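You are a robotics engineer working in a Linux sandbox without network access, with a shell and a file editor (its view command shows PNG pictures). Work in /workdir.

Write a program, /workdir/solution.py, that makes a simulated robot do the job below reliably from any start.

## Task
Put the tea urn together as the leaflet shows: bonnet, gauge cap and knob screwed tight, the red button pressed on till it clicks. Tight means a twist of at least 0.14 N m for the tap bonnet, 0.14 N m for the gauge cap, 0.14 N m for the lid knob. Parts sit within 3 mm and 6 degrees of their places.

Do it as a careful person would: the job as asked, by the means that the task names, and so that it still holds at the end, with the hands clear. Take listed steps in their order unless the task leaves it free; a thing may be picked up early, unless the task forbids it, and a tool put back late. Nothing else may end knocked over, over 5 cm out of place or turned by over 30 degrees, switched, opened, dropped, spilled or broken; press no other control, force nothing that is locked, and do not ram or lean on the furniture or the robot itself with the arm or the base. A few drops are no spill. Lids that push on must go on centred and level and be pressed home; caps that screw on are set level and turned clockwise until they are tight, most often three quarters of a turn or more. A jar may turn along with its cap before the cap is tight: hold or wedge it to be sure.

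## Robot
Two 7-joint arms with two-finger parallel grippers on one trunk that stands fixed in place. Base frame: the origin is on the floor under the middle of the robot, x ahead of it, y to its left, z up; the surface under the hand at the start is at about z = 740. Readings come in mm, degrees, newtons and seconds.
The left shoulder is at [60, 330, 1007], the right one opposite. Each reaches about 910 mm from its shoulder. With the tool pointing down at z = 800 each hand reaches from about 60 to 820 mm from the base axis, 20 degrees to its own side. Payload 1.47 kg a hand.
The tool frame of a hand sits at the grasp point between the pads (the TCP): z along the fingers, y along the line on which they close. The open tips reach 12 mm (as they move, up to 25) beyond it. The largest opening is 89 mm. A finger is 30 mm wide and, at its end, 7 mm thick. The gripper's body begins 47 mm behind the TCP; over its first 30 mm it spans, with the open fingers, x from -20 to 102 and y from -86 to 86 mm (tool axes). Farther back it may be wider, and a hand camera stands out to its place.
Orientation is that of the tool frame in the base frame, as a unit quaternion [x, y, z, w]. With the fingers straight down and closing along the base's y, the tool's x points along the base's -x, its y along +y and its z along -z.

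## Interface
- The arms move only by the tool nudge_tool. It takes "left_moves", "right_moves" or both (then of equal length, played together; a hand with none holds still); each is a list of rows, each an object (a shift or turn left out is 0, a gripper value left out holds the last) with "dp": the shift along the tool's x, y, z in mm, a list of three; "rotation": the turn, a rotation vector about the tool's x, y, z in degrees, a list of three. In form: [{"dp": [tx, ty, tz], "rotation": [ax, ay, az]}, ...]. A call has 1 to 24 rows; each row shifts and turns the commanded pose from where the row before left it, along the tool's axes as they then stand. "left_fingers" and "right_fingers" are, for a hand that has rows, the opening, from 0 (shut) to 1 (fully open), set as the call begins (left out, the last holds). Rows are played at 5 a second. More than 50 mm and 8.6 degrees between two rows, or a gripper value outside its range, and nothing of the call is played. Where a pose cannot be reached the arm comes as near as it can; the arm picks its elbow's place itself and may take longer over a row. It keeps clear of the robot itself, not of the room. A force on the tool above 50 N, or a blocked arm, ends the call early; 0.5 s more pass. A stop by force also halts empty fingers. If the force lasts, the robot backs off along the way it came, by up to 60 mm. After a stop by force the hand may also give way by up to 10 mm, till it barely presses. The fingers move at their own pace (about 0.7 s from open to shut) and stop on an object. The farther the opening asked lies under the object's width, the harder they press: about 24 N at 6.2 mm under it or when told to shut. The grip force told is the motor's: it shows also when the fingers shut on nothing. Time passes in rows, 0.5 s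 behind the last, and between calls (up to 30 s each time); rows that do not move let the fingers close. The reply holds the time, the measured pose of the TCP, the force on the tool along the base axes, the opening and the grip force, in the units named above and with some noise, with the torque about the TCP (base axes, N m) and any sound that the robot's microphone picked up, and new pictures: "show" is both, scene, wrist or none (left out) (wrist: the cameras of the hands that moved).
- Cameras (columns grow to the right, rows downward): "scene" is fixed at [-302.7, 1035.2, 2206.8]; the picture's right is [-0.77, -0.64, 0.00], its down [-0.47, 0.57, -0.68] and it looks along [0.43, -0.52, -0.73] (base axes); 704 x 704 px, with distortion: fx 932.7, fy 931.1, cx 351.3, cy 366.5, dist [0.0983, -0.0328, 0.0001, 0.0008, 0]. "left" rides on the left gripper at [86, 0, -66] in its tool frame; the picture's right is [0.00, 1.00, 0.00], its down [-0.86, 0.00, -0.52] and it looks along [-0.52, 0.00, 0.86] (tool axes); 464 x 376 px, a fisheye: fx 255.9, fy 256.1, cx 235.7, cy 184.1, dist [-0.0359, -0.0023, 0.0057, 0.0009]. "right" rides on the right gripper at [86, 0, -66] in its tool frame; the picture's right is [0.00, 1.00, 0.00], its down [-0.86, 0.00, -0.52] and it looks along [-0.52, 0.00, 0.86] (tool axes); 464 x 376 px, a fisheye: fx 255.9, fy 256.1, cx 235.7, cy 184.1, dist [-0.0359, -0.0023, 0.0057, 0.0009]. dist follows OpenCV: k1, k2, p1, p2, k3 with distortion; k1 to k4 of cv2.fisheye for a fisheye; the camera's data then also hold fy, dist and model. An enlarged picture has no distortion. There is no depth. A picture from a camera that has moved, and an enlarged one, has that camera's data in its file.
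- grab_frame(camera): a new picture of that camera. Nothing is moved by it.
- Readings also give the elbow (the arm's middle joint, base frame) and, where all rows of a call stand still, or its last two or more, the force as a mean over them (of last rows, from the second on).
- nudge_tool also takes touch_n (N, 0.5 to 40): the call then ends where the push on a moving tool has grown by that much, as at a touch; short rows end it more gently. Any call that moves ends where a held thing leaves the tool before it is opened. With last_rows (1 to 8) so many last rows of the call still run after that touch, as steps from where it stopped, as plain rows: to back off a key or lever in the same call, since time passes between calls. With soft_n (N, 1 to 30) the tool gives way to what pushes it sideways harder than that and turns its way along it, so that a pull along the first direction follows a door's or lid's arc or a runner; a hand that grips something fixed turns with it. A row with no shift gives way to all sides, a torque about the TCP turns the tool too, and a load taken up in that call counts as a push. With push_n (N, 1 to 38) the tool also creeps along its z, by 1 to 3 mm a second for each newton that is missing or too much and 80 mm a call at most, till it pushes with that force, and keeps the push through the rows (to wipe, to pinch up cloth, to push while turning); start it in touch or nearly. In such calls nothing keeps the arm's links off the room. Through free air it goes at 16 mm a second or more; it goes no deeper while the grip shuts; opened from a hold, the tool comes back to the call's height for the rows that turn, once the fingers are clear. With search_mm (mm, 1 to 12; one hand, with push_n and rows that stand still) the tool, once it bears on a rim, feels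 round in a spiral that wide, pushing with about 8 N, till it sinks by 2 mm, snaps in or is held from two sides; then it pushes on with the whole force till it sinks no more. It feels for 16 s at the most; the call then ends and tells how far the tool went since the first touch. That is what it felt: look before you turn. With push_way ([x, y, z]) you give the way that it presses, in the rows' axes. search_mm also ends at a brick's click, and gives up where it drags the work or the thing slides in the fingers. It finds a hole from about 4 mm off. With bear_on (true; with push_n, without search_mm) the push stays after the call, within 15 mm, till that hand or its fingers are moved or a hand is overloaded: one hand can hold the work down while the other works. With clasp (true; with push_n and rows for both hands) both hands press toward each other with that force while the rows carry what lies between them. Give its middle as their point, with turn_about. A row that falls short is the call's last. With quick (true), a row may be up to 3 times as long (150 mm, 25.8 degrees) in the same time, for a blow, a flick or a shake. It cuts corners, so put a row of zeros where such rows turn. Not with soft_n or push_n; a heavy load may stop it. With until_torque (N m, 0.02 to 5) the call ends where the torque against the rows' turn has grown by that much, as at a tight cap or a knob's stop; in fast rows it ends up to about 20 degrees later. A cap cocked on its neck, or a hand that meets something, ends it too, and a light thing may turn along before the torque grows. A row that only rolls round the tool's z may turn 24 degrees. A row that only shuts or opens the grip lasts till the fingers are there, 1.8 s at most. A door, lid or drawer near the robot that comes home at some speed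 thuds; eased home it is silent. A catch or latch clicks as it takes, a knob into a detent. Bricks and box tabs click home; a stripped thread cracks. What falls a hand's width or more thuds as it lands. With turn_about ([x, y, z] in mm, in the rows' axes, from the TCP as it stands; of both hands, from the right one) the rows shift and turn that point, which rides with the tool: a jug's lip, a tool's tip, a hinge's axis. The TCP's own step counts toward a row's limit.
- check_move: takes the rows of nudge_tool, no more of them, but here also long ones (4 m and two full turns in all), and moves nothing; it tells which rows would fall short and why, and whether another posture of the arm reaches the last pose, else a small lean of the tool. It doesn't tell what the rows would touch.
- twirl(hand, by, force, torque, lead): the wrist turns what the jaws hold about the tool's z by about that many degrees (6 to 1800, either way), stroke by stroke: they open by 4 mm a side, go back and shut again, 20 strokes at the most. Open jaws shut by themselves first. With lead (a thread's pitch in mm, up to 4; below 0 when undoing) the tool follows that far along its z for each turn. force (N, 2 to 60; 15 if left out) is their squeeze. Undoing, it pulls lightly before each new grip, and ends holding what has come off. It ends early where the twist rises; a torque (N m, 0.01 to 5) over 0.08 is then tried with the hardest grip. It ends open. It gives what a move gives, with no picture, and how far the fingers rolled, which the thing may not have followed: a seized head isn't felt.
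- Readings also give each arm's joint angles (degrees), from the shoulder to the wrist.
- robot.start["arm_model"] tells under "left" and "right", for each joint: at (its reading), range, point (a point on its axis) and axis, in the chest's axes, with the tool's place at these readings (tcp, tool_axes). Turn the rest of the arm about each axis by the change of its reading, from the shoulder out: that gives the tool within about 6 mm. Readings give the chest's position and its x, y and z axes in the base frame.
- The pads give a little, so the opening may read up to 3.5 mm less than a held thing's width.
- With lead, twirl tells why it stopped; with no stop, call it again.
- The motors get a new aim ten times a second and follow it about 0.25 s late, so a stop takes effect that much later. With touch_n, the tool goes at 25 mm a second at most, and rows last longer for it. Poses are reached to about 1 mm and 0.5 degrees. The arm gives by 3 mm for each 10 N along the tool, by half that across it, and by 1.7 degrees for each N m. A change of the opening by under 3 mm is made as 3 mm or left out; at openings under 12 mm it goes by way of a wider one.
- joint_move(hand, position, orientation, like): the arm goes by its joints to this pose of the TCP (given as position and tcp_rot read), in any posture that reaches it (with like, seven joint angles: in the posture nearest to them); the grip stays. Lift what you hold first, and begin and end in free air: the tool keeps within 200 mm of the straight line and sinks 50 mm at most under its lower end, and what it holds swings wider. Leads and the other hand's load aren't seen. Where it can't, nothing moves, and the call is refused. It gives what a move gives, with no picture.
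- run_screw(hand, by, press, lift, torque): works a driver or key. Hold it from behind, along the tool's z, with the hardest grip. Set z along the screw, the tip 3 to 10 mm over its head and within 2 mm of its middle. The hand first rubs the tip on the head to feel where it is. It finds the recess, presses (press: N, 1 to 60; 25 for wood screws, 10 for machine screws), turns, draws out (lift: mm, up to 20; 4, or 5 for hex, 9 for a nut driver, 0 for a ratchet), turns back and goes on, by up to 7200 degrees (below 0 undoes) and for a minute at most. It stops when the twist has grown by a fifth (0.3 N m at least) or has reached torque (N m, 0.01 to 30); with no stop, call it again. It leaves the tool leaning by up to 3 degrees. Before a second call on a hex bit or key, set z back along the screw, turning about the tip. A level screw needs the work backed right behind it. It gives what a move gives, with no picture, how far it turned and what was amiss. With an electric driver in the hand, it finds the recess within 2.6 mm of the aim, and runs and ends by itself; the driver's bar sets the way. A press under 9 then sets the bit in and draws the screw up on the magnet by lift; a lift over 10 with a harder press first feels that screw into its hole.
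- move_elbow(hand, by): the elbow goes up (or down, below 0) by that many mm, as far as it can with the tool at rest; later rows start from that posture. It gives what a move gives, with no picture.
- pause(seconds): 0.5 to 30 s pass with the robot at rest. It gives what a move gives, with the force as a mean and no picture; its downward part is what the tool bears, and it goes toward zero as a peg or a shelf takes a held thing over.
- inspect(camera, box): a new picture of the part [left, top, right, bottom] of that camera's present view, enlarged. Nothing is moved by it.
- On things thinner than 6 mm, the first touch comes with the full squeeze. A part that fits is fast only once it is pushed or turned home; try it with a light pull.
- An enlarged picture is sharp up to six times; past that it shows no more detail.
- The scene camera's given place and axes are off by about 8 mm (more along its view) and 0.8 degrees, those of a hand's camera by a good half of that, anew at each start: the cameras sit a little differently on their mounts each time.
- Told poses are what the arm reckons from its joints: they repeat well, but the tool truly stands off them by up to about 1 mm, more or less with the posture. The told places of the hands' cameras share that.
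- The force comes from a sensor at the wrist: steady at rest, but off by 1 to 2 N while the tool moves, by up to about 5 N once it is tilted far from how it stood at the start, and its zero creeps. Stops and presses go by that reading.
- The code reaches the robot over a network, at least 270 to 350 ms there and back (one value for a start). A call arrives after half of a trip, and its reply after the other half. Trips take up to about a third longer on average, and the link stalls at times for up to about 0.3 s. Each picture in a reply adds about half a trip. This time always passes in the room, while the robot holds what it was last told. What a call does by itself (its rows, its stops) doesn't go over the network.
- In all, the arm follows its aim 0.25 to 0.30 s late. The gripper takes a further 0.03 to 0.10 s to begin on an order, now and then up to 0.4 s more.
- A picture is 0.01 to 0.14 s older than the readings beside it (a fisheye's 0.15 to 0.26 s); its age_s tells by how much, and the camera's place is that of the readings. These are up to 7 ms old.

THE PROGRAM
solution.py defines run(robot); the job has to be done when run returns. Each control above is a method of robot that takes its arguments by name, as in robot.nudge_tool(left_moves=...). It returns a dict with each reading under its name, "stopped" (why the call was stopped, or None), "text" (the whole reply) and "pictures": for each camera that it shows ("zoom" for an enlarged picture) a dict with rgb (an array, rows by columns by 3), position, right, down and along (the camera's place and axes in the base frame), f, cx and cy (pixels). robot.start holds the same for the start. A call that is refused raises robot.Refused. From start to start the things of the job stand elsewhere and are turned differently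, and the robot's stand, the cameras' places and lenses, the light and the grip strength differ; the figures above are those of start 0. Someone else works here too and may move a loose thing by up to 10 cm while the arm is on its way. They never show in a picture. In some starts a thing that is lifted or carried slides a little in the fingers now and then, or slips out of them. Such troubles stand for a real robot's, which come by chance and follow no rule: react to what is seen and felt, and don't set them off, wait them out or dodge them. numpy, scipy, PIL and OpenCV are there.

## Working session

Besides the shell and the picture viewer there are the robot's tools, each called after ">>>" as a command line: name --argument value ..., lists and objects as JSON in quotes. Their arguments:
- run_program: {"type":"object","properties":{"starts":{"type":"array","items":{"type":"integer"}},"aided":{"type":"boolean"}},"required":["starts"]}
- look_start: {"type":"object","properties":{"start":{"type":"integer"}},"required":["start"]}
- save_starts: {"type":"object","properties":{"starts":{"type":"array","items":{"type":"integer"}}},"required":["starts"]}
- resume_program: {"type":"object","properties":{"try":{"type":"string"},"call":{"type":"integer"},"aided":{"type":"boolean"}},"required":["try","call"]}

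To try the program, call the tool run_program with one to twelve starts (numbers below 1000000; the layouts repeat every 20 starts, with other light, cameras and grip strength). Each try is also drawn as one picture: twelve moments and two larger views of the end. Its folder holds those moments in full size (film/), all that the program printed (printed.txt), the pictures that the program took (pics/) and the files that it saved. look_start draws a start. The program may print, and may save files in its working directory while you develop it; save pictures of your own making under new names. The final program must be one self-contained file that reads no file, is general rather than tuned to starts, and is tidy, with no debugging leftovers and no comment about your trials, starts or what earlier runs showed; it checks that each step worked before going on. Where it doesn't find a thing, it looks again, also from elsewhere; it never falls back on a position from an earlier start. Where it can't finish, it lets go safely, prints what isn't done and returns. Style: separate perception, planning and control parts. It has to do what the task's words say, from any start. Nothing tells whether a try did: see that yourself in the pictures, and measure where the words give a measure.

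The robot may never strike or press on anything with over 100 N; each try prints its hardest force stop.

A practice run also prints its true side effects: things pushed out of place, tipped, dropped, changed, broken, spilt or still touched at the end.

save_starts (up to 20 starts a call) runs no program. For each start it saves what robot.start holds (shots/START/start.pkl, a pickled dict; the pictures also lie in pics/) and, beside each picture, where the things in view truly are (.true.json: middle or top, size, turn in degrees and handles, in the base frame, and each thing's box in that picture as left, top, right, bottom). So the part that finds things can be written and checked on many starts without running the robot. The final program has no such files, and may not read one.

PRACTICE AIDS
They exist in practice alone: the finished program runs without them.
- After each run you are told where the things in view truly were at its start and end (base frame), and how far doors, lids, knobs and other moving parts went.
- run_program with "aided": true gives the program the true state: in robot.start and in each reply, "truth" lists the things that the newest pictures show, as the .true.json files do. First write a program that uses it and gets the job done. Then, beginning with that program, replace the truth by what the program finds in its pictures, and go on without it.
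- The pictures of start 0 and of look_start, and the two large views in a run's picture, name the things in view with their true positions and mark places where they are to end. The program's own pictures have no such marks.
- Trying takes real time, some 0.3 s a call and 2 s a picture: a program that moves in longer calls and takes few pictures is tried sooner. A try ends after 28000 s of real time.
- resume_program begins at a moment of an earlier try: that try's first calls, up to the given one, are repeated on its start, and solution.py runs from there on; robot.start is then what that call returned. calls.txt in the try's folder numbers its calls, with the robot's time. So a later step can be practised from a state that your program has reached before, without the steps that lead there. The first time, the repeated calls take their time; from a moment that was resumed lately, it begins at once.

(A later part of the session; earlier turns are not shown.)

>>> run_program --starts '[100,101,102,103,104,105,106,107,111,112,114,115]'

```text
start 100: the program ran to its end; ended at 1100 s after 562 calls; force stops 0; side effects: none; picture: runs/036_start100/film.png
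truly, at the start (base frame, mm): drip pan middle [683.0, 403.0, 750.0], turned 112.0 degrees; drip grid middle [343.0, 351.0, 753.0], turned -9.0 degrees; tap plunger middle [479.0, 464.0, 763.0], turned -73.0 degrees; tap spring middle [573.0, -245.0, 746.0], turned 177.0 degrees; gauge tube middle [693.0, -327.0, 822.0], turned -84.0 degrees; pump stem middle [431.0, 354.0, 801.0], turned -149.0 degrees; leaf basket middle [645.0, 268.0, 762.0], turned 28.0 degrees; white filter disc middle [344.0, 230.0, 756.0], turned 2.0 degrees; water spreader middle [485.0, 243.0, 748.0], turned -90.0 degrees; sealing ring middle [425.0, -421.0, 745.0], turned -96.0 degrees; urn lid middle [413.0, -193.0, 759.0], turned -15.0 degrees; tap bonnet middle [302.0, -5.0, 748.0], turned 59.0 degrees; red tap button middle [712.0, 115.0, 747.0], turned 51.0 degrees; gauge cap middle [747.0, -434.0, 754.0], turned -143.0 degrees; lid knob middle [603.0, -192.0, 751.0], turned -129.0 degrees; tea urn middle [510.0, 32.0, 868.0], turned -90.0 degrees
truly, at the end (base frame, mm): drip pan middle [421.0, 50.0, 756.0], turned 90.0 degrees; drip grid middle [421.0, 50.0, 763.0], turned 90.0 degrees; gauge tube middle [559.0, -60.0, 933.0], turned -84.0 degrees; water spreader middle [562.0, 50.0, 958.0], turned -95.0 degrees; urn lid middle [560.0, 50.0, 1002.0], turned 14.0 degrees; tap bonnet middle [420.0, 49.0, 884.0], turned 179.0 degrees; red tap button middle [420.0, 49.0, 906.0], turned 166.0 degrees; gauge cap middle [560.0, -60.0, 1002.0], turned -108.0 degrees; lid knob middle [560.0, 50.0, 1023.0], turned -97.0 degrees; empty tier middle [485.0, -610.0, 765.0], turned -90.0 degrees
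fitted 15

start 101: the program ran to its end; ended at 1415 s after 759 calls; force stops 0; side effects: none; picture: runs/036_start101/film.png
truly, at the start (base frame, mm): drip pan middle [708.0, 409.0, 750.0], turned -175.0 degrees; drip grid middle [528.0, 411.0, 753.0], turned 29.0 degrees; tap plunger middle [419.0, 355.0, 763.0], turned -136.0 degrees; tap spring middle [695.0, -381.0, 746.0], turned 123.0 degrees; gauge tube middle [821.0, -487.0, 822.0], turned -72.0 degrees; pump stem middle [696.0, 209.0, 801.0], turned 16.0 degrees; leaf basket middle [578.0, 107.0, 762.0], turned 89.0 degrees; white filter disc middle [579.0, 292.0, 756.0], turned 165.0 degrees; water spreader middle [418.0, 168.0, 748.0], turned 88.0 degrees; sealing ring middle [461.0, -520.0, 745.0], turned 73.0 degrees; urn lid middle [504.0, -319.0, 759.0], turned -178.0 degrees; tap bonnet middle [629.0, -296.0, 748.0], turned 48.0 degrees; red tap button middle [362.0, -262.0, 747.0], turned 75.0 degrees; gauge cap middle [650.0, -536.0, 754.0], turned 151.0 degrees; lid knob middle [386.0, -201.0, 751.0], turned 89.0 degrees; tea urn middle [560.0, -68.0, 868.0], turned -90.0 degrees
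truly, at the end (base frame, mm): drip pan middle [471.0, -50.0, 756.0], turned -90.0 degrees; drip grid middle [471.0, -49.0, 763.0], turned -90.0 degrees; gauge tube middle [611.0, -160.0, 933.0], turned 35.0 degrees; white filter disc middle [611.0, -49.0, 925.0], turned -105.0 degrees; water spreader middle [610.0, -49.0, 958.0], turned 48.0 degrees; urn lid middle [610.0, -50.0, 1002.0], turned -164.0 degrees; tap bonnet middle [470.0, -51.0, 884.0], turned -133.0 degrees; red tap button middle [470.0, -50.0, 906.0], turned -159.0 degrees; gauge cap middle [610.0, -160.0, 1002.0], turned -169.0 degrees; lid knob middle [610.0, -50.0, 1023.0], turned 92.0 degrees
tap spring: the tap spring is not where it was seen
fitted 15

start 102: the program ran to its end; ended at 1052 s after 548 calls; force stops 0; side effects: none; picture: runs/036_start102/film.png
truly, at the start (base frame, mm): drip pan middle [607.0, 538.0, 750.0], turned 130.0 degrees; drip grid middle [403.0, 474.0, 753.0], turned -46.0 degrees; tap plunger middle [397.0, 183.0, 763.0], turned -159.0 degrees; tap spring middle [642.0, -375.0, 746.0], turned -115.0 degrees; gauge tube middle [598.0, -318.0, 822.0], turned -91.0 degrees; pump stem middle [680.0, 417.0, 801.0], turned -99.0 degrees; leaf basket middle [641.0, 238.0, 762.0], turned -178.0 degrees; white filter disc middle [560.0, 406.0, 756.0], turned -48.0 degrees; water spreader middle [502.0, 247.0, 748.0], turned -78.0 degrees; sealing ring middle [431.0, -402.0, 745.0], turned -30.0 degrees; urn lid middle [514.0, -180.0, 759.0], turned -83.0 degrees; tap bonnet middle [382.0, -213.0, 748.0], turned -21.0 degrees; red tap button middle [323.0, -167.0, 747.0], turned 167.0 degrees; gauge cap middle [708.0, -460.0, 754.0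], turned -164.0 degrees; lid knob middle [643.0, -116.0, 751.0], turned -158.0 degrees; tea urn middle [510.0, 32.0, 868.0], turned -90.0 degrees
truly, at the end (base frame, mm): drip pan middle [421.0, 51.0, 756.0], turned 90.0 degrees; drip grid middle [421.0, 51.0, 763.0], turned 90.0 degrees; water spreader middle [561.0, 50.0, 958.0], turned -82.0 degrees; urn lid middle [559.0, 51.0, 1002.0], turned -61.0 degrees; tap bonnet middle [420.0, 50.0, 884.0], turned 145.0 degrees; red tap button middle [420.0, 51.0, 906.0], turned -53.0 degrees; gauge cap middle [560.0, -60.0, 1002.0], turned -155.0 degrees; lid knob middle [559.0, 51.0, 1023.0], turned -133.0 degrees; empty tier middle [485.0, -610.0, 765.0], turned -90.0 degrees
fitted 15

start 103: the program ran to its end; ended at 1449 s after 753 calls; force stops 0; side effects: none; picture: runs/036_start103/film.png
truly, at the start (base frame, mm): drip pan middle [376.0, 411.0, 750.0], turned 70.0 degrees; drip grid middle [365.0, 41.0, 753.0], turned -93.0 degrees; tap plunger middle [467.0, 24.0, 763.0], turned 117.0 degrees; gauge tube middle [676.0, -486.0, 822.0], turned -102.0 degrees; pump stem middle [703.0, -201.0, 801.0], turned -23.0 degrees; leaf basket middle [613.0, 71.0, 762.0], turned -94.0 degrees; white filter disc middle [415.0, 253.0, 756.0], turned 86.0 degrees; water spreader middle [566.0, 247.0, 748.0], turned 71.0 degrees; sealing ring middle [449.0, -558.0, 745.0], turned -92.0 degrees; urn lid middle [475.0, -340.0, 759.0], turned -86.0 degrees; tap bonnet middle [352.0, -345.0, 748.0], turned 128.0 degrees; red tap button middle [630.0, -415.0, 747.0], turned 96.0 degrees; gauge cap middle [674.0, -333.0, 754.0], turned 124.0 degrees; lid knob middle [734.0, -609.0, 751.0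], turned -111.0 degrees; tea urn middle [510.0, -118.0, 868.0], turned -90.0 degrees
truly, at the end (base frame, mm): drip pan middle [421.0, -101.0, 756.0], turned -90.0 degrees; drip grid middle [421.0, -101.0, 763.0], turned -90.0 degrees; gauge tube middle [561.0, -210.0, 933.0], turned -70.0 degrees; water spreader middle [560.0, -100.0, 958.0], turned 46.0 degrees; urn lid middle [560.0, -98.0, 1002.0], turned -71.0 degrees; tap bonnet middle [420.0, -100.0, 884.0], turned -46.0 degrees; red tap button middle [421.0, -100.0, 906.0], turned -81.0 degrees; gauge cap middle [560.0, -210.0, 1002.0], turned 147.0 degrees; lid knob middle [560.0, -98.0, 1023.0], turned 161.0 degrees; red tin lid middle [495.0, 689.0, 746.0], turned -90.0 degrees
gauge cap: the gauge cap is not where it was seen
leaf basket: it slipped out of the fingers
fitted 15

start 104: the program ran to its end; ended at 1258 s after 677 calls; force stops 0; side effects: none; picture: runs/036_start104/film.png
truly, at the start (base frame, mm): drip pan middle [535.0, 420.0, 750.0], turned -94.0 degrees; drip grid middle [535.0, 511.0, 753.0], turned -51.0 degrees; tap plunger middle [245.0, 148.0, 763.0], turned -160.0 degrees; tap spring middle [508.0, -418.0, 746.0], turned 137.0 degrees; gauge tube middle [564.0, -474.0, 822.0], turned -94.0 degrees; pump stem middle [606.0, 285.0, 801.0], turned 154.0 degrees; leaf basket middle [525.0, 175.0, 762.0], turned -90.0 degrees; white filter disc middle [390.0, 423.0, 756.0], turned 134.0 degrees; water spreader middle [337.0, 193.0, 748.0], turned -82.0 degrees; sealing ring middle [335.0, -485.0, 745.0], turned -96.0 degrees; urn lid middle [420.0, -282.0, 759.0], turned -93.0 degrees; tap bonnet middle [246.0, -288.0, 748.0], turned -18.0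 degrees; red tap button middle [542.0, -295.0, 747.0], turned 149.0 degrees; gauge cap middle [667.0, -303.0, 754.0], turned -156.0 degrees; lid knob middle [591.0, -177.0, 751.0], turned -97.0 degrees; tea urn middle [410.0, -18.0, 868.0], turned -90.0 degrees
truly, at the end (base frame, mm): drip pan middle [321.0, 0.0, 756.0], turned -90.0 degrees; drip grid middle [321.0, 0.0, 763.0], turned 90.0 degrees; gauge tube middle [461.0, -111.0, 933.0], turned -55.0 degrees; water spreader middle [461.0, -1.0, 958.0], turned -92.0 degrees; sealing ring middle [459.0, 0.0, 978.0], turned -11.0 degrees; urn lid middle [460.0, 2.0, 1002.0], turned -58.0 degrees; tap bonnet middle [320.0, 0.0, 884.0], turned 131.0 degrees; red tap button middle [321.0, 0.0, 906.0], turned -46.0 degrees; gauge cap middle [460.0, -110.0, 1002.0], turned -133.0 degrees; lid knob middle [460.0, 2.0, 1023.0], turned -67.0 degrees; empty tier middle [385.0, -660.0, 765.0], turned -90.0 degrees; green chutney pot middle [483.0, -565.0, 753.0], turned -90.0 degrees; red pickle pot middle [557.0, -565.0, 753.0], turned -90.0 degrees; tube holder middle [564.0, -474.0, 757.0], turned -94.0 degrees
tap spring: the tap spring is not where it was seen
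leaf basket: it slipped out of the fingers
fitted 15

start 105: the program ran to its end; ended at 1044 s after 546 calls; force stops 0; side effects: none; picture: runs/036_start105/film.png
truly, at the start (base frame, mm): drip pan middle [553.0, 449.0, 750.0], turned -17.0 degrees; drip grid middle [448.0, 489.0, 753.0], turned -117.0 degrees; tap plunger middle [602.0, 306.0, 763.0], turned 150.0 degrees; tap spring middle [241.0, -64.0, 746.0], turned 102.0 degrees; gauge tube middle [556.0, -339.0, 822.0], turned -117.0 degrees; pump stem middle [439.0, 375.0, 801.0], turned -138.0 degrees; leaf basket middle [533.0, 212.0, 762.0], turned -95.0 degrees; white filter disc middle [295.0, 397.0, 756.0], turned 35.0 degrees; water spreader middle [372.0, 218.0, 748.0], turned -85.0 degrees; sealing ring middle [294.0, -419.0, 745.0], turned 92.0 degrees; urn lid middle [353.0, -211.0, 759.0], turned -68.0 degrees; tap bonnet middle [722.0, -72.0, 748.0], turned 29.0 degrees; red tap button middle [607.0, 106.0, 747.0], turned -15.0 degrees; gauge cap middle [479.0, -371.0, 754.0], turned -128.0 degrees; lid knob middle [428.0, -429.0, 751.0], turned 5.0 degrees; tea urn middle [410.0, 32.0, 868.0], turned -90.0 degrees
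truly, at the end (base frame, mm): drip pan middle [321.0, 49.0, 756.0], turned 90.0 degrees; drip grid middle [321.0, 48.0, 763.0], turned 90.0 degrees; water spreader middle [461.0, 50.0, 958.0], turned -110.0 degrees; urn lid middle [460.0, 51.0, 1002.0], turned -51.0 degrees; tap bonnet middle [320.0, 50.0, 884.0], turned -64.0 degrees; red tap button middle [320.0, 49.0, 906.0], turned 176.0 degrees; gauge cap middle [460.0, -60.0, 1002.0], turned -97.0 degrees; lid knob middle [460.0, 51.0, 1023.0], turned 59.0 degrees; empty tier middle [385.0, -610.0, 765.0], turned -90.0 degrees; green chutney pot middle [483.0, -515.0, 753.0], turned -90.0 degrees; red pickle pot middle [557.0, -515.0, 753.0], turned -90.0 degrees; chapati tier middle [390.0, -775.0, 765.0], turned -90.0 degrees; curry tier middle [540.0, -635.0, 765.0], turned -90.0 degrees
fitted 15

start 106: the program ran to its end; ended at 1330 s after 698 calls; force stops 0; side effects: none; picture: runs/036_start106/film.png
truly, at the start (base frame, mm): drip pan middle [561.0, 425.0, 750.0], turned 25.0 degrees; drip grid middle [448.0, 396.0, 753.0], turned -86.0 degrees; tap plunger middle [497.0, 225.0, 763.0], turned 141.0 degrees; tap spring middle [629.0, -70.0, 746.0], turned 115.0 degrees; gauge tube middle [718.0, -414.0, 822.0], turned -66.0 degrees; pump stem middle [590.0, 277.0, 801.0], turned -35.0 degrees; leaf basket middle [572.0, 119.0, 762.0], turned -88.0 degrees; white filter disc middle [352.0, 276.0, 756.0], turned -63.0 degrees; water spreader middle [421.0, 129.0, 748.0], turned -91.0 degrees; sealing ring middle [452.0, -497.0, 745.0], turned 90.0 degrees; urn lid middle [458.0, -306.0, 759.0], turned -79.0 degrees; tap bonnet middle [284.0, -169.0, 748.0],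 turned 143.0 degrees; red tap button middle [614.0, -373.0, 747.0], turned 162.0 degrees; gauge cap middle [325.0, -345.0, 754.0], turned 176.0 degrees; lid knob middle [630.0, -500.0, 751.0], turned 107.0 degrees; tea urn middle [460.0, -68.0, 868.0], turned -90.0 degrees
truly, at the end (base frame, mm): drip pan middle [371.0, -50.0, 756.0], turned 90.0 degrees; drip grid middle [371.0, -50.0, 763.0], turned 90.0 degrees; water spreader middle [511.0, -50.0, 958.0], turned -101.0 degrees; urn lid middle [510.0, -48.0, 1002.0], turned -41.0 degrees; lid knob middle [510.0, -48.0, 1023.0], turned 179.0 degrees; empty tier middle [435.0, -710.0, 765.0], turned -90.0 degrees; green chutney pot middle [533.0, -615.0, 753.0], turned -90.0 degrees; red tin lid middle [445.0, 739.0, 746.0], turned -90.0 degrees
drip grid: it slipped out of the fingers
red tap button: the right arm was stopped: stopped (right hand): the held thing left the tool; the commanded pose is now the measured one
fitted 15

start 107: the program ran to its end; ended at 1282 s after 666 calls; force stops 0; side effects: none; picture: runs/036_start107/film.png
truly, at the start (base frame, mm): drip pan middle [315.0, 408.0, 750.0], turned 162.0 degrees; drip grid middle [313.0, 253.0, 753.0], turned -5.0 degrees; tap plunger middle [228.0, 104.0, 763.0], turned -159.0 degrees; tap spring middle [201.0, -162.0, 746.0], turned 90.0 degrees; gauge tube middle [673.0, -446.0, 822.0], turned -84.0 degrees; pump stem middle [544.0, 324.0, 801.0], turned -176.0 degrees; leaf basket middle [671.0, -103.0, 762.0], turned -13.0 degrees; white filter disc middle [417.0, 321.0, 756.0], turned -90.0 degrees; water spreader middle [456.0, 132.0, 748.0], turned 23.0 degrees; sealing ring middle [325.0, -507.0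, 745.0], turned 169.0 degrees; urn lid middle [340.0, -290.0, 759.0], turned -98.0 degrees; tap bonnet middle [286.0, 80.0, 748.0], turned 136.0 degrees; red tap button middle [588.0, -230.0, 747.0], turned -7.0 degrees; gauge cap middle [541.0, -209.0, 754.0], turned -114.0 degrees; lid knob middle [550.0, -321.0, 751.0], turned 72.0 degrees; tea urn middle [410.0, -68.0, 868.0], turned -90.0 degrees
truly, at the end (base frame, mm): drip pan middle [322.0, -51.0, 756.0], turned -91.0 degrees; drip grid middle [323.0, -50.0, 763.0], turned -91.0 degrees; gauge tube middle [459.0, -164.0, 933.0], turned -56.0 degrees; water spreader middle [460.0, -54.0, 958.0], turned 13.0 degrees; urn lid middle [461.0, -53.0, 1002.0], turned -76.0 degrees; tap bonnet middle [321.0, -51.0, 884.0], turned 75.0 degrees; red tap button middle [322.0, -50.0, 906.0], turned 177.0 degrees; gauge cap middle [459.0, -164.0, 1002.0], turned -105.0 degrees; lid knob middle [461.0, -53.0, 1023.0], turned 115.0 degrees; empty tier middle [385.0, -710.0, 765.0], turned -90.0 degrees; green chutney pot middle [483.0, -615.0, 753.0], turned -90.0 degrees; red tin lid middle [395.0, 739.0, 746.0], turned -90.0 degrees
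drip grid: it slipped out of the fingers
tap spring: the right arm was stopped: stopped (right hand): the held thing left the tool; the commanded pose is now the measured one
fitted 15

start 111: the program ran to its end; ended at 1422 s after 708 calls; force stops 0; side effects: none; picture: runs/036_start111/film.png
truly, at the start (base frame, mm): drip pan middle [650.0, 348.0, 750.0], turned 56.0 degrees; drip grid middle [495.0, 234.0, 753.0], turned -164.0 degrees; tap plunger middle [638.0, -132.0, 763.0], turned -17.0 degrees; tap spring middle [524.0, -494.0, 746.0], turned 39.0 degrees; gauge tube middle [608.0, -481.0, 822.0], turned -91.0 degrees; pump stem middle [508.0, 413.0, 801.0], turned 178.0 degrees; leaf basket middle [633.0, 185.0, 762.0], turned -163.0 degrees; white filter disc middle [323.0, 306.0, 756.0], turned 176.0 degrees; water spreader middle [458.0, 119.0, 748.0], turned -90.0 degrees; sealing ring middle [378.0, -516.0, 745.0], turned 45.0 degrees; urn lid middle [481.0, -279.0, 759.0], turned -95.0 degrees; tap bonnet middle [359.0, -240.0, 748.0], turned -173.0 degrees; red tap button middle [662.0, -328.0, 747.0], turned 44.0 degrees; gauge cap middle [655.0, -220.0, 754.0], turned 87.0 degrees; lid knob middle [741.0, -404.0, 751.0], turned -42.0 degrees; tea urn middle [460.0, -68.0, 868.0], turned -90.0 degrees
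truly, at the end (base frame, mm): drip pan middle [371.0, -51.0, 756.0], turned -90.0 degrees; drip grid middle [371.0, -50.0, 763.0], turned -90.0 degrees; gauge tube middle [510.0, -160.0, 933.0], turned -55.0 degrees; water spreader middle [509.0, -52.0, 958.0], turned -100.0 degrees; urn lid middle [510.0, -49.0, 1002.0], turned -55.0 degrees; tap bonnet middle [370.0, -51.0, 884.0], turned 4.0 degrees; red tap button middle [370.0, -50.0, 906.0], turned -147.0 degrees; gauge cap middle [510.0, -160.0, 1002.0], turned 130.0 degrees; lid knob middle [510.0, -49.0, 1023.0], turned 5.0 degrees; empty tier middle [435.0, -710.0, 765.0], turned -90.0 degrees; green chutney pot middle [533.0, -615.0, 753.0], turned -90.0 degrees; red tin lid middle [445.0, 739.0, 746.0], turned -90.0 degrees
drip pan: it slipped out of the fingers
gauge cap: the gauge cap is not where it was seen
fitted 15

start 112: the program ran to its end; ended at 1143 s after 579 calls; force stops 0; side effects: none; picture: runs/036_start112/film.png
truly, at the start (base frame, mm): drip pan middle [499.0, 388.0, 750.0], turned 40.0 degrees; drip grid middle [272.0, 305.0, 753.0], turned 175.0 degrees; tap plunger middle [241.0, 170.0, 763.0], turned 6.0 degrees; tap spring middle [288.0, -269.0, 746.0], turned -138.0 degrees; gauge tube middle [585.0, -374.0, 822.0], turned -90.0 degrees; pump stem middle [299.0, 455.0, 801.0], turned -70.0 degrees; leaf basket middle [557.0, 153.0, 762.0], turned -109.0 degrees; white filter disc middle [378.0, 298.0, 756.0], turned -85.0 degrees; water spreader middle [337.0, 137.0, 748.0], turned -92.0 degrees; sealing ring middle [341.0, -548.0, 745.0], turned 1.0 degrees; urn lid middle [437.0, -280.0, 759.0], turned -78.0 degrees; tap bonnet middle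 [245.0, -218.0, 748.0], turned -70.0 degrees; red tap button middle [440.0, -416.0, 747.0], turned -67.0 degrees; gauge cap middle [652.0, -200.0, 754.0], turned 44.0 degrees; lid knob middle [611.0, -498.0, 751.0], turned 164.0 degrees; tea urn middle [410.0, -68.0, 868.0], turned -90.0 degrees
truly, at the end (base frame, mm): drip pan middle [321.0, -51.0, 756.0], turned -90.0 degrees; drip grid middle [321.0, -51.0, 763.0], turned 90.0 degrees; water spreader middle [460.0, -50.0, 958.0], turned -102.0 degrees; urn lid middle [461.0, -50.0, 1002.0], turned -62.0 degrees; lid knob middle [461.0, -50.0, 1023.0], turned -145.0 degrees; empty tier middle [385.0, -710.0, 765.0], turned -90.0 degrees; green chutney pot middle [483.0, -615.0, 753.0], turned -90.0 degrees; red tin lid middle [395.0, 739.0, 746.0], turned -90.0 degrees
tap spring: the tap spring is not where it was seen
fitted 15

start 114: the program ran to its end; ended at 1926 s after 1000 calls; force stops 0; side effects: none; picture: runs/036_start114/film.png
truly, at the start (base frame, mm): drip pan middle [569.0, 410.0, 750.0], turned 174.0 degrees; drip grid middle [373.0, 493.0, 753.0], turned 110.0 degrees; tap plunger middle [343.0, 103.0, 763.0], turned -20.0 degrees; tap spring middle [721.0, 103.0, 746.0], turned 145.0 degrees; gauge tube middle [601.0, -442.0, 822.0], turned -92.0 degrees; pump stem middle [370.0, 201.0, 801.0], turned 162.0 degrees; leaf basket middle [650.0, 249.0, 762.0], turned -70.0 degrees; white filter disc middle [398.0, 322.0, 756.0], turned 103.0 degrees; water spreader middle [488.0, 183.0, 748.0], turned -96.0 degrees; sealing ring middle [430.0, -482.0, 745.0], turned 92.0 degrees; urn lid middle [580.0, -253.0, 759.0], turned -88.0 degrees; tap bonnet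 middle [339.0, 10.0, 748.0], turned 80.0 degrees; red tap button middle [710.0, -460.0, 747.0], turned 27.0 degrees; gauge cap middle [769.0, -106.0, 754.0], turned 75.0 degrees; lid knob middle [744.0, 25.0, 751.0], turned -85.0 degrees; tea urn middle [510.0, -18.0, 868.0], turned -90.0 degrees
truly, at the end (base frame, mm): drip pan middle [420.0, 2.0, 756.0], turned -90.0 degrees; drip grid middle [420.0, 2.0, 763.0], turned -90.0 degrees; gauge tube middle [559.0, -110.0, 933.0], turned -56.0 degrees; urn lid middle [560.0, 0.0, 1002.0], turned -63.0 degrees; tap bonnet middle [419.0, 0.0, 884.0], turned 98.0 degrees; red tap button middle [420.0, 0.0, 906.0], turned 167.0 degrees; gauge cap middle [559.0, -110.0, 1002.0], turned -130.0 degrees; lid knob middle [749.0, 26.0, 751.0], turned -90.0 degrees; empty tier middle [485.0, -660.0, 765.0], turned -90.0 degrees
gauge tube: the gauge tube meets something 128 mm above the table
gauge tube: the gauge tube meets something 129 mm above the table
gauge tube: the gauge tube meets something 129 mm above the table
lid knob: it slipped out of the fingers
STOP RuntimeError('clock')
fitted 14

start 115: the program ran to its end; ended at 1261 s after 655 calls; force stops 0; side effects: none; picture: runs/036_start115/film.png
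truly, at the start (base frame, mm): drip pan middle [408.0, 387.0, 750.0], turned -22.0 degrees; drip grid middle [448.0, 510.0, 753.0], turned -144.0 degrees; tap plunger middle [556.0, 176.0, 763.0], turned 54.0 degrees; tap spring middle [789.0, -33.0, 746.0], turned -28.0 degrees; gauge tube middle [610.0, -282.0, 822.0], turned -91.0 degrees; pump stem middle [392.0, 183.0, 801.0], turned -95.0 degrees; leaf basket middle [619.0, 360.0, 762.0], turned 145.0 degrees; white filter disc middle [591.0, 511.0, 756.0], turned -95.0 degrees; water spreader middle [719.0, 99.0, 748.0], turned 2.0 degrees; sealing ring middle [449.0, -424.0, 745.0], turned 100.0 degrees; urn lid middle [464.0, -205.0, 759.0], turned -83.0 degrees; tap bonnet middle [658.0, -137.0, 748.0], turned -88.0 degrees; red tap button middle [715.0, -214.0, 747.0], turned 10.0 degrees; gauge cap middle [692.0, -22.0, 754.0], turned 166.0 degrees; lid knob middle [754.0, -280.0, 751.0], turned 123.0 degrees; tea urn middle [510.0, 32.0, 868.0], turned -90.0 degrees
truly, at the end (base frame, mm): drip pan middle [421.0, 49.0, 756.0], turned 90.0 degrees; drip grid middle [421.0, 49.0, 763.0], turned -90.0 degrees; gauge tube middle [561.0, -60.0, 933.0], turned 168.0 degrees; water spreader middle [560.0, 49.0, 958.0], turned -113.0 degrees; sealing ring middle [560.0, 49.0, 978.0], turned 150.0 degrees; urn lid middle [559.0, 49.0, 1002.0], turned -60.0 degrees; tap bonnet middle [420.0, 49.0, 884.0], turned 68.0 degrees; red tap button middle [420.0, 49.0, 906.0], turned -149.0 degrees; gauge cap middle [561.0, -60.0, 1002.0], turned -91.0 degrees; lid knob middle [559.0, 49.0, 1023.0], turned 165.0 degrees; empty tier middle [485.0, -610.0, 765.0], turned -90.0 degrees
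fitted 15
```

```bash
cd /workdir; L=runs/036_start114/log.txt; grep -n "^plan\|TROUBLE\|=== state\|search \|found" $L | cut -c1-200 | head -70
```

```text
91:=== state 71 surveyed cpu 29
92:=== state 71 drip pan cpu 29
93:plan drip pan left pitch 32 -> 32 yaw -96 -> -0 risk 5 cost 26 tilt 0 final
135:=== state 97 drip grid cpu 31
136:plan drip grid left pitch 28 -> 28 yaw -162 -> -0 risk 2 cost 21 tilt 0 final
184:=== state 128 tap plunger cpu 33
185:plan tap plunger left pitch 10 -> 10 yaw 165 -> 25 risk 3 cost 11 tilt 0 final
221:=== state 149 tap spring cpu 35
222:plan tap spring left pitch 10 -> 10 yaw -45 -> 25 risk 11 cost 20 tilt 0 final
270:=== state 182 tap bonnet cpu 38
271:plan tap bonnet left pitch 10 -> 10 yaw 0 -> 10 risk 7 cost 20 tilt 0 final
395:=== state 259 red tap button cpu 41
396:plan red tap button right pitch 10 -> 10 yaw -150 -> -10 risk 3 cost 11 tilt 0 final
453:=== state 299 gauge tube cpu 43
454:plan gauge tube right pitch 0 -> 0 yaw 165 -> -160 risk 2 cost 5 tilt 0 final
547:TROUBLE gauge tube the gauge tube meets something 128 mm above the table
626:TROUBLE gauge tube the gauge tube meets something 129 mm above the table
714:TROUBLE gauge tube the gauge tube meets something 129 mm above the table
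737:plan gauge tube right pitch 0 -> 0 yaw 165 -> -160 risk 2 cost 5 tilt 0 final
775:=== state 513 gauge cap cpu 55
776:plan gauge cap right pitch 12 -> 12 yaw 45 -> -160 risk 5 cost 16 tilt 0 final
864:=== state 574 pump stem cpu 59
865:plan pump stem left pitch 12 -> 12 yaw 165 -> 20 risk 2 cost 11 tilt 0 final
905:=== state 599 leaf basket cpu 63
906:plan leaf basket left pitch 0 -> 0 yaw 165 -> 140 risk 2 cost 7 tilt 0 final
941:=== state 619 white filter disc cpu 65
942:plan white filter disc left pitch 0 -> 0 yaw -180 -> 140 risk 2 cost 7 tilt 0 final
979:=== state 641 water spreader cpu 67
980:plan water spreader left pitch 0 -> 0 yaw 165 -> 140 risk 2 cost 4 tilt 0 final
1017:=== state 663 sealing ring cpu 70
1018:plan sealing ring right pitch 0 -> 0 yaw 165 -> -140 risk 2 cost 4 tilt 0 final
1058:=== state 688 urn lid cpu 73
1059:plan urn lid right pitch 0 -> 0 yaw -165 -> -140 risk 2 cost 4 tilt 0 final
1094:=== state 708 lid knob cpu 76
1095:plan lid knob left pitch 24 -> 24 yaw -75 -> 60 risk 10 cost 31 tilt 0 final
1118:TROUBLE lid knob it slipped out of the fingers
1179:=== state 787 surveyed cpu 80
1180:search lid knob [array([751. ,  24.5, 740. ])] [array([748.23,  26.86, 740.  ]), array([935.5, 104. , 740. ]), array([ 607.75, -641.5 ,  740.  ]), array([ 763.75, -744.25,  740.  ]), array([ 348.
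1201:   found lid knob [748.65  24.76 752.14] tilt 0 low 1.1 sup 1.00
1283:   found lid knob [ 606.5  -673.53  761.4 ] tilt 68 low 0.7 sup 0.60
1341:   found lid knob [ 787.25 -778.53  761.08] tilt 112 low 0.3 sup 0.77
1389:=== state 889 surveyed cpu 140
1390:search lid knob [array([749.5,  24.5, 740. ])] [array([748.75,  23.  , 740.  ]), array([901.75,  59.75, 740.  ]), array([837.44, 115.08, 740.  ]), array([ 710.79, -717.44,  740.  ]), array([ 545.
1415:   found lid knob [749.01  24.93 751.88] tilt 0 low 0.9 sup 1.00
1483:   found lid knob [ 676.48 -702.67  760.29] tilt 72 low -0.1 sup 0.81
1538:=== state 982 surveyed cpu 160
1539:search lid knob [array([749.5,  24.5, 740. ])] [array([754.04,  23.33, 740.  ]), array([909.28,  48.71, 740.  ]), array([895.75, 244.25, 740.  ]), array([ 631.  , -448.75,  740.  ]), array([ 706.
1601:   found lid knob [871.98  63.57 757.87] tilt 89 low -0.3 sup 0.23
1667:=== state 1001 end cpu 186
```

```bash
cd /workdir; L=runs/036_start114/log.txt; sed -n 1095,1122p $L | cut -c1-220; echo ...; sed -n 1180,1215p $L | cut -c1-200
```

```text
plan lid knob left pitch 24 -> 24 yaw -75 -> 60 risk 10 cost 31 tilt 0 final
#709 1338s nudge r 1  p [ 560.     0.1 1071.5] yaw -139.9 f [-0.1  0.2  0.2] m [-0.03  0.   -0.04] gap 28.0 0.0 q 32 27 2 63 -1 90 -6 
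#710 1340s joint r 0  p [ 512.4 -354.3 1131.9] yaw -114.7 f [-0.2  0.3 -0.2] m [-0.05 -0.02 -0.03] gap 28.0 0.1 q 6 -3 -9 93 0 90 -68 
#711 1342s joint r 0  p [ 289.2 -520.1 1109.8] yaw -90.0 f [-0.7  0.   0.2] m [-0.01 -0.07 -0.04] gap 28.0 0.1 q -36 -34 -2 124 -1 90 -128 
#712 1347s joint l 0  p [ 591.3  389.2 1159.8] yaw -172.0 f [ 0.4 -1.3  0.5] m [0.22 0.08 0.01] gap 26.0 0.0 q -14 8 3 78 10 88 -3 
#713 1350s joint l 0  p [ 715.3   33.8 1072.8] yaw -74.8 f [ 0.5 -1.1  0.5] m [ 0.19  0.09 -0.03] gap 26.0 0.0 q 18 52 -1 29 21 87 124 
#714 1352s nudge l 1 {'left_fingers': 0.63} p [ 715.4   34.6 1072.8] yaw -74.8 f [ 0.3 -1.2  0.3] m [ 0.19  0.06 -0.02] gap 56.0 0.0 q 18 52 -1 29 21 87 124 
#715 1354s nudge l 1  p [ 716.    34.8 1045.7] yaw -74.8 f [ 0.1 -1.1  0.6] m [0.21 0.03 0.  ] gap 56.0 0.1 q 19 45 -2 44 22 78 120 
#716 1356s nudge l 1  p [ 730.7   30.6 1019.5] yaw -75.0 f [ 0.5 -1.4  0.4] m [ 0.24  0.1  -0.02] gap 56.0 0.1 q 19 50 -2 41 22 77 120 
#717 1357s nudge l 1  p [744.5  27.6 990. ] yaw -74.9 f [ 0.4 -1.4 -1.1] m [ 0.17  0.05 -0.01] gap 56.0 0.0 q 18 56 -2 35 22 77 120 
#718 1358s nudge l 1  p [745.3  27.2 964.4] yaw -75.0 f [ 0.4 -0.9  0.4] m [ 0.16  0.06 -0.04] gap 56.0 0.1 q 19 54 -2 43 23 71 118 
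#719 1360s pause l 0 {'seconds': 0.5} p [745.1  27.2 963.4] yaw -75.0 f [ 0.3 -1.2  0.3] m [ 0.19  0.06 -0.02] gap 56.0 0.0 q 19 54 -2 44 23 71 118 
#720 1361s nudge l 1  p [744.6  27.  934.8] yaw -74.9 f [ 0.1 -1.  -0.2] m [ 0.16  0.04 -0.01] gap 56.0 0.0 q 19 53 -1 49 23 66 116 
#721 1363s nudge l 1  p [744.7  26.9 906.2] yaw -75.0 f [ 0.6 -0.9  0.6] m [ 0.17  0.11 -0.04] gap 56.0 0.2 q 19 53 -1 53 24 62 114 
#722 1364s nudge l 1  p [745.2  26.6 879.2] yaw -75.0 f [ 0.5 -1.2  0.3] m [ 0.18  0.06 -0.02] gap 56.0 0.0 q 19 54 -1 56 24 59 113 
#723 1366s nudge l 1  p [745.2  27.2 852.4] yaw -75.0 f [ 0.7 -1.2  0.4] m [ 0.19  0.12 -0.05] gap 56.0 0.0 q 19 56 -1 57 25 56 112 
#724 1367s nudge l 1  p [744.8  26.8 823.4] yaw -74.9 f [ 0.7 -0.9  0. ] m [ 0.15  0.12 -0.04] gap 56.0 0.0 q 19 58 0 58 25 53 111 
#725 grab_frame left 
   fit 106 at [744.32  25.99 740.  ] d [-0.68 -0.01  0.  ] [0. 0. 0.] sup 0.86
#726 1372s nudge l 12 {'touch_n': 4.0} p [743.8  27.3 773. ] yaw -75.0 f [ 0.4 -0.9  0.5] m [ 0.17  0.07 -0.02] gap 56.0 0.0 q 19 62 0 59 26 48 108 
#727 1374s nudge l 1 {'left_fingers': 0.0} p [743.8  27.3 773. ] yaw -75.0 f [ 0.3 -0.9  0.4] m [ 0.16  0.06 -0.02] gap 35.2 20.9 q 19 62 0 59 26 48 108 
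   gap 35.2 20.9 [ 0.3 -0.9  0.4]
#728 1376s nudge l 4  p [744.2  27.4 822.4] yaw -75.0 f [ 0.3 -1.1  0.6] m [ 0.18  0.08 -0.03] gap 0.0 17.0 q 19 58 0 59 26 52 110 STOP in row 4 (left hand): the held thing left the tool; the commanded pose is now the me
TROUBLE lid knob it slipped out of the fingers
#729 1377s nudge l 1 {'left_fingers': 0.11} p [744.2  27.5 822.4] yaw -75.0 f [ 0.3 -1.   0.5] m [ 0.17  0.07 -0.03] gap 10.0 0.0 q 19 58 0 59 26 52 110 
#730 1378s nudge l 1  p [744.8  27.3 850.4] yaw -74.8 f [ 0.3 -1.1  0.5] m [ 0.18  0.06 -0.04] gap 10.0 0.0 q 19 56 -1 58 25 55 112 
#731 1380s nudge l 1  p [743.9  27.3 877.8] yaw -75.0 f [ 0.3 -0.9  0.4] m [ 0.16  0.06 -0.02] gap 10.0 0.0 q 19 54 -1 56 24 58 113 
#732 1382s nudge l 1  p [743.3  27.7 902.9] yaw -74.7 f [ 0.4 -1.4 -0.1] m [ 0.2   0.07 -0.03] gap 10.0 0.0 q 19 53 -1 54 24 62 114 
...
search lid knob [array([751. ,  24.5, 740. ])] [array([748.23,  26.86, 740.  ]), array([935.5, 104. , 740. ]), array([ 607.75, -641.5 ,  740.  ]), array([ 763.75, -744.25,  740.  ]), array([ 348.25, -
#788 1479s joint r 0  p [ 700.5  -70.1 1063.8] yaw 89.8 f [-0.3  0.   0.2] m [-0.03 -0.01 -0.04] gap 88.8 0.1 q 15 48 -3 35 27 91 105 
#789 1481s nudge r 1  p [ 715.   -66.5 1037.4] yaw 89.8 f [-0.2  0.4 -0.1] m [-0.06  0.   -0.04] gap 88.8 0.1 q 14 54 -3 30 27 91 105 
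#790 1483s nudge r 1  p [ 714.8  -66.2 1008.1] yaw 89.9 f [-0.1  0.4  0. ] m [-0.06  0.01 -0.03] gap 88.8 0.0 q 16 48 -3 44 27 82 101 
#791 1485s nudge r 1  p [726.4 -56.8 981.6] yaw 89.9 f [ 0.1  0.4 -0.1] m [-0.05  0.03 -0.02] gap 88.8 0.1 q 16 53 -3 40 27 82 101 
#792 1486s pause r 0 {'seconds': 0.5} p [726.4 -56.8 981.4] yaw 89.9 f [ 0.   0.4 -0.2] m [-0.05  0.02 -0.03] gap 88.8 0.1 q 16 53 -3 40 27 82 101 
#793 1488s nudge r 1  p [726.4 -56.7 977.4] yaw 89.9 f [-0.4  0.4  0.1] m [-0.06 -0.03 -0.06] gap 88.8 0.1 q 16 53 -3 41 27 81 101 
#794 1490s nudge r 1  p [737.3 -46.5 948.6] yaw 90.0 f [-0.1  0.3  0.1] m [-0.05  0.   -0.04] gap 88.8 0.0 q 16 58 -3 36 27 80 101 
#795 1491s pause r 0 {'seconds': 0.5} p [737.3 -46.5 948.7] yaw 90.0 f [-0.1  0.3  0. ] m [-0.04  0.01 -0.04] gap 88.8 0.0 q 16 58 -3 36 27 80 101 
#796 1493s nudge r 1  p [737.7 -46.4 951.6] yaw 90.0 f [-0.1  0.3 -0.1] m [-0.04  0.   -0.04] gap 88.8 0.0 q 16 59 -3 35 27 80 102 
#797 1495s nudge r 1  p [737.7 -47.1 922.7] yaw 89.9 f [ 0.3  0.3 -0.9] m [-0.01  0.07  0.  ] gap 88.8 0.0 q 16 57 -3 42 27 75 99 
#798 1496s nudge r 1  p [743.4 -32.6 895.3] yaw 90.0 f [-0.2  0.6  0.5] m [-0.14  0.   -0.05] gap 88.8 0.0 q 17 62 -2 38 27 74 100 
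#799 1497s nudge r 1  p [742.8 -32.2 866.1] yaw 90.0 f [ 0.  -0.5 -0.3] m [ 0.06  0.03 -0.02] gap 88.8 0.0 q 18 62 -2 43 28 70 98 
#800 1498s nudge r 1  p [748.4 -18.9 838.4] yaw 90.0 f [-0.2  0.  -0.4] m [ 0.01  0.   -0.04] gap 88.8 0.0 q 18 69 -2 35 27 70 100 
#801 1500s pause r 0 {'seconds': 0.5} p [748.6 -19.2 838.1] yaw 90.0 f [-0.3  0.4  0.2] m [-0.07 -0.02 -0.04] gap 88.8 0.1 q 18 69 -2 35 27 70 100 
#802 inspect right 
   lying 0 0 29 1.00 [ 0.42 -1.44  1.13  2.75  0.03 -0.   -0.01 -0.01]
   lying 90 -60 9 0.65 [-0.72  1.65  0.26 -3.93  6.69 -4.93  0.02  0.02]
   lying 90 66 8 0.65 [ 0.54  1.77  0.23 -2.71 -6.09 -0.28 -0.01  0.02]
   lying 90 6 16 0.77 [-0.53  2.99 -1.41 22.01  2.32 -4.68  0.01  0.03]
   lying 180 0 17 0.70 [ 0.42 -1.44  1.12  2.79  0.02 -0.   -0.01 -0.01]
   found lid knob [748.65  24.76 752.14] tilt 0 low 1.1 sup 1.00
#803 1505s nudge r 1  p [742.8 -33.2 863.8] yaw 89.9 f [-0.2  0.4 -0.1] m [-0.05 -0.01 -0.04] gap 88.8 0.0 q 18 62 -2 43 28 69 98 
#804 1506s pause r 0 {'seconds': 0.5} p [742.8 -33.2 864.1] yaw 90.0 f [-0.2  0.4  0. ] m [-0.05  0.   -0.04] gap 88.8 0.1 q 18 62 -2 43 28 69 98 
#805 1508s nudge r 1  p [744.1 -32.6 868.1] yaw 89.9 f [0.  0.5 0. ] m [-0.08  0.01 -0.04] gap 88.8 0.0 q 18 62 -2 42 28 70 98 
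#806 1510s pause r 0 {'seconds': 0.5} p [743.9 -32.4 868.1] yaw 90.0 f [-0.1  0.5  0. ] m [-0.07  0.01 -0.04] gap 88.8 0.1 q 18 62 -2 42 28 70 98 
#807 1511s nudge r 1  p [742.4 -32.2 866.3] yaw 90.0 f [-0.3  0.5  0.1] m [-0.08 -0.01 -0.05] gap 88.8 0.0 q 18 62 -2 43 28 70 98 
#808 1513s nudge r 1  p [742.8 -32.9 894.6] yaw 89.8 f [-0.1  0.4  0.1] m [-0.08  0.   -0.04] gap 88.8 0.1 q 17 62 -2 38 27 74 100 
#809 1515s nudge r 1  p [737.2 -46.2 921.5] yaw 89.8 f [-0.3  0.3 -0.1] m [-0.05 -0.02 -0.05] gap 88.8 0.0 q 16 57 -2 42 27 75 100 
#810 1516s nudge r 1  p [737.5 -46.1 950.2] yaw 89.8 f [0.  0.  0.4] m [-0.04  0.02 -0.03] gap 88.8 0.0 q 16 60 -2 34 26 81 102 
#811 1518s nudge r 1  p [726.4 -56.5 977.2] yaw 89.8 f [-0.2  0.3  0. ] m [-0.06  0.   -0.04] gap 88.8 0.0 q 16 53 -2 41 26 80 101 
#812 1520s pause r 0 {'seconds': 0.5} p [726.5 -56.5 977.3] yaw 89.8 f [-0.1  0.3  0. ] m [-0.06  0.01 -0.03] gap 88.8 0.0 q 16 53 -2 41 26 80 101 
#813 1522s nudge r 1  p [726.1 -56.5 980.8] yaw 90.3 f [-0.5  0.6 -0.3] m [-0.07 -0.05 -0.05] gap 88.8 0.1 q 16 54 -2 39 26 82 101 
#814 1523s nudge r 1  p [ 714.3  -66.7 1010. ] yaw 90.4 f [-0.3  0.1 -0.3] m [-0.02 -0.02 -0.04] gap 88.8 0.1 q 15 48 -2 45 26 82 101 
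#815 1524s pause r 0 {'seconds': 0.5} p [ 714.3  -66.4 1010.3] yaw 90.4 f [-0.3  0.5  0. ] m [-0.07 -0.02 -0.04] gap 88.8 0.0 q 15 48 -2 45 26 82 101 
#816 1525s nudge r 1  p [ 715.3  -67.2 1007.4] yaw 89.7 f [ 0.   0.3 -0.1] m [-0.03  0.02 -0.03] gap 88.8 0.0 q 15 48 -3 44 26 82 102 
```

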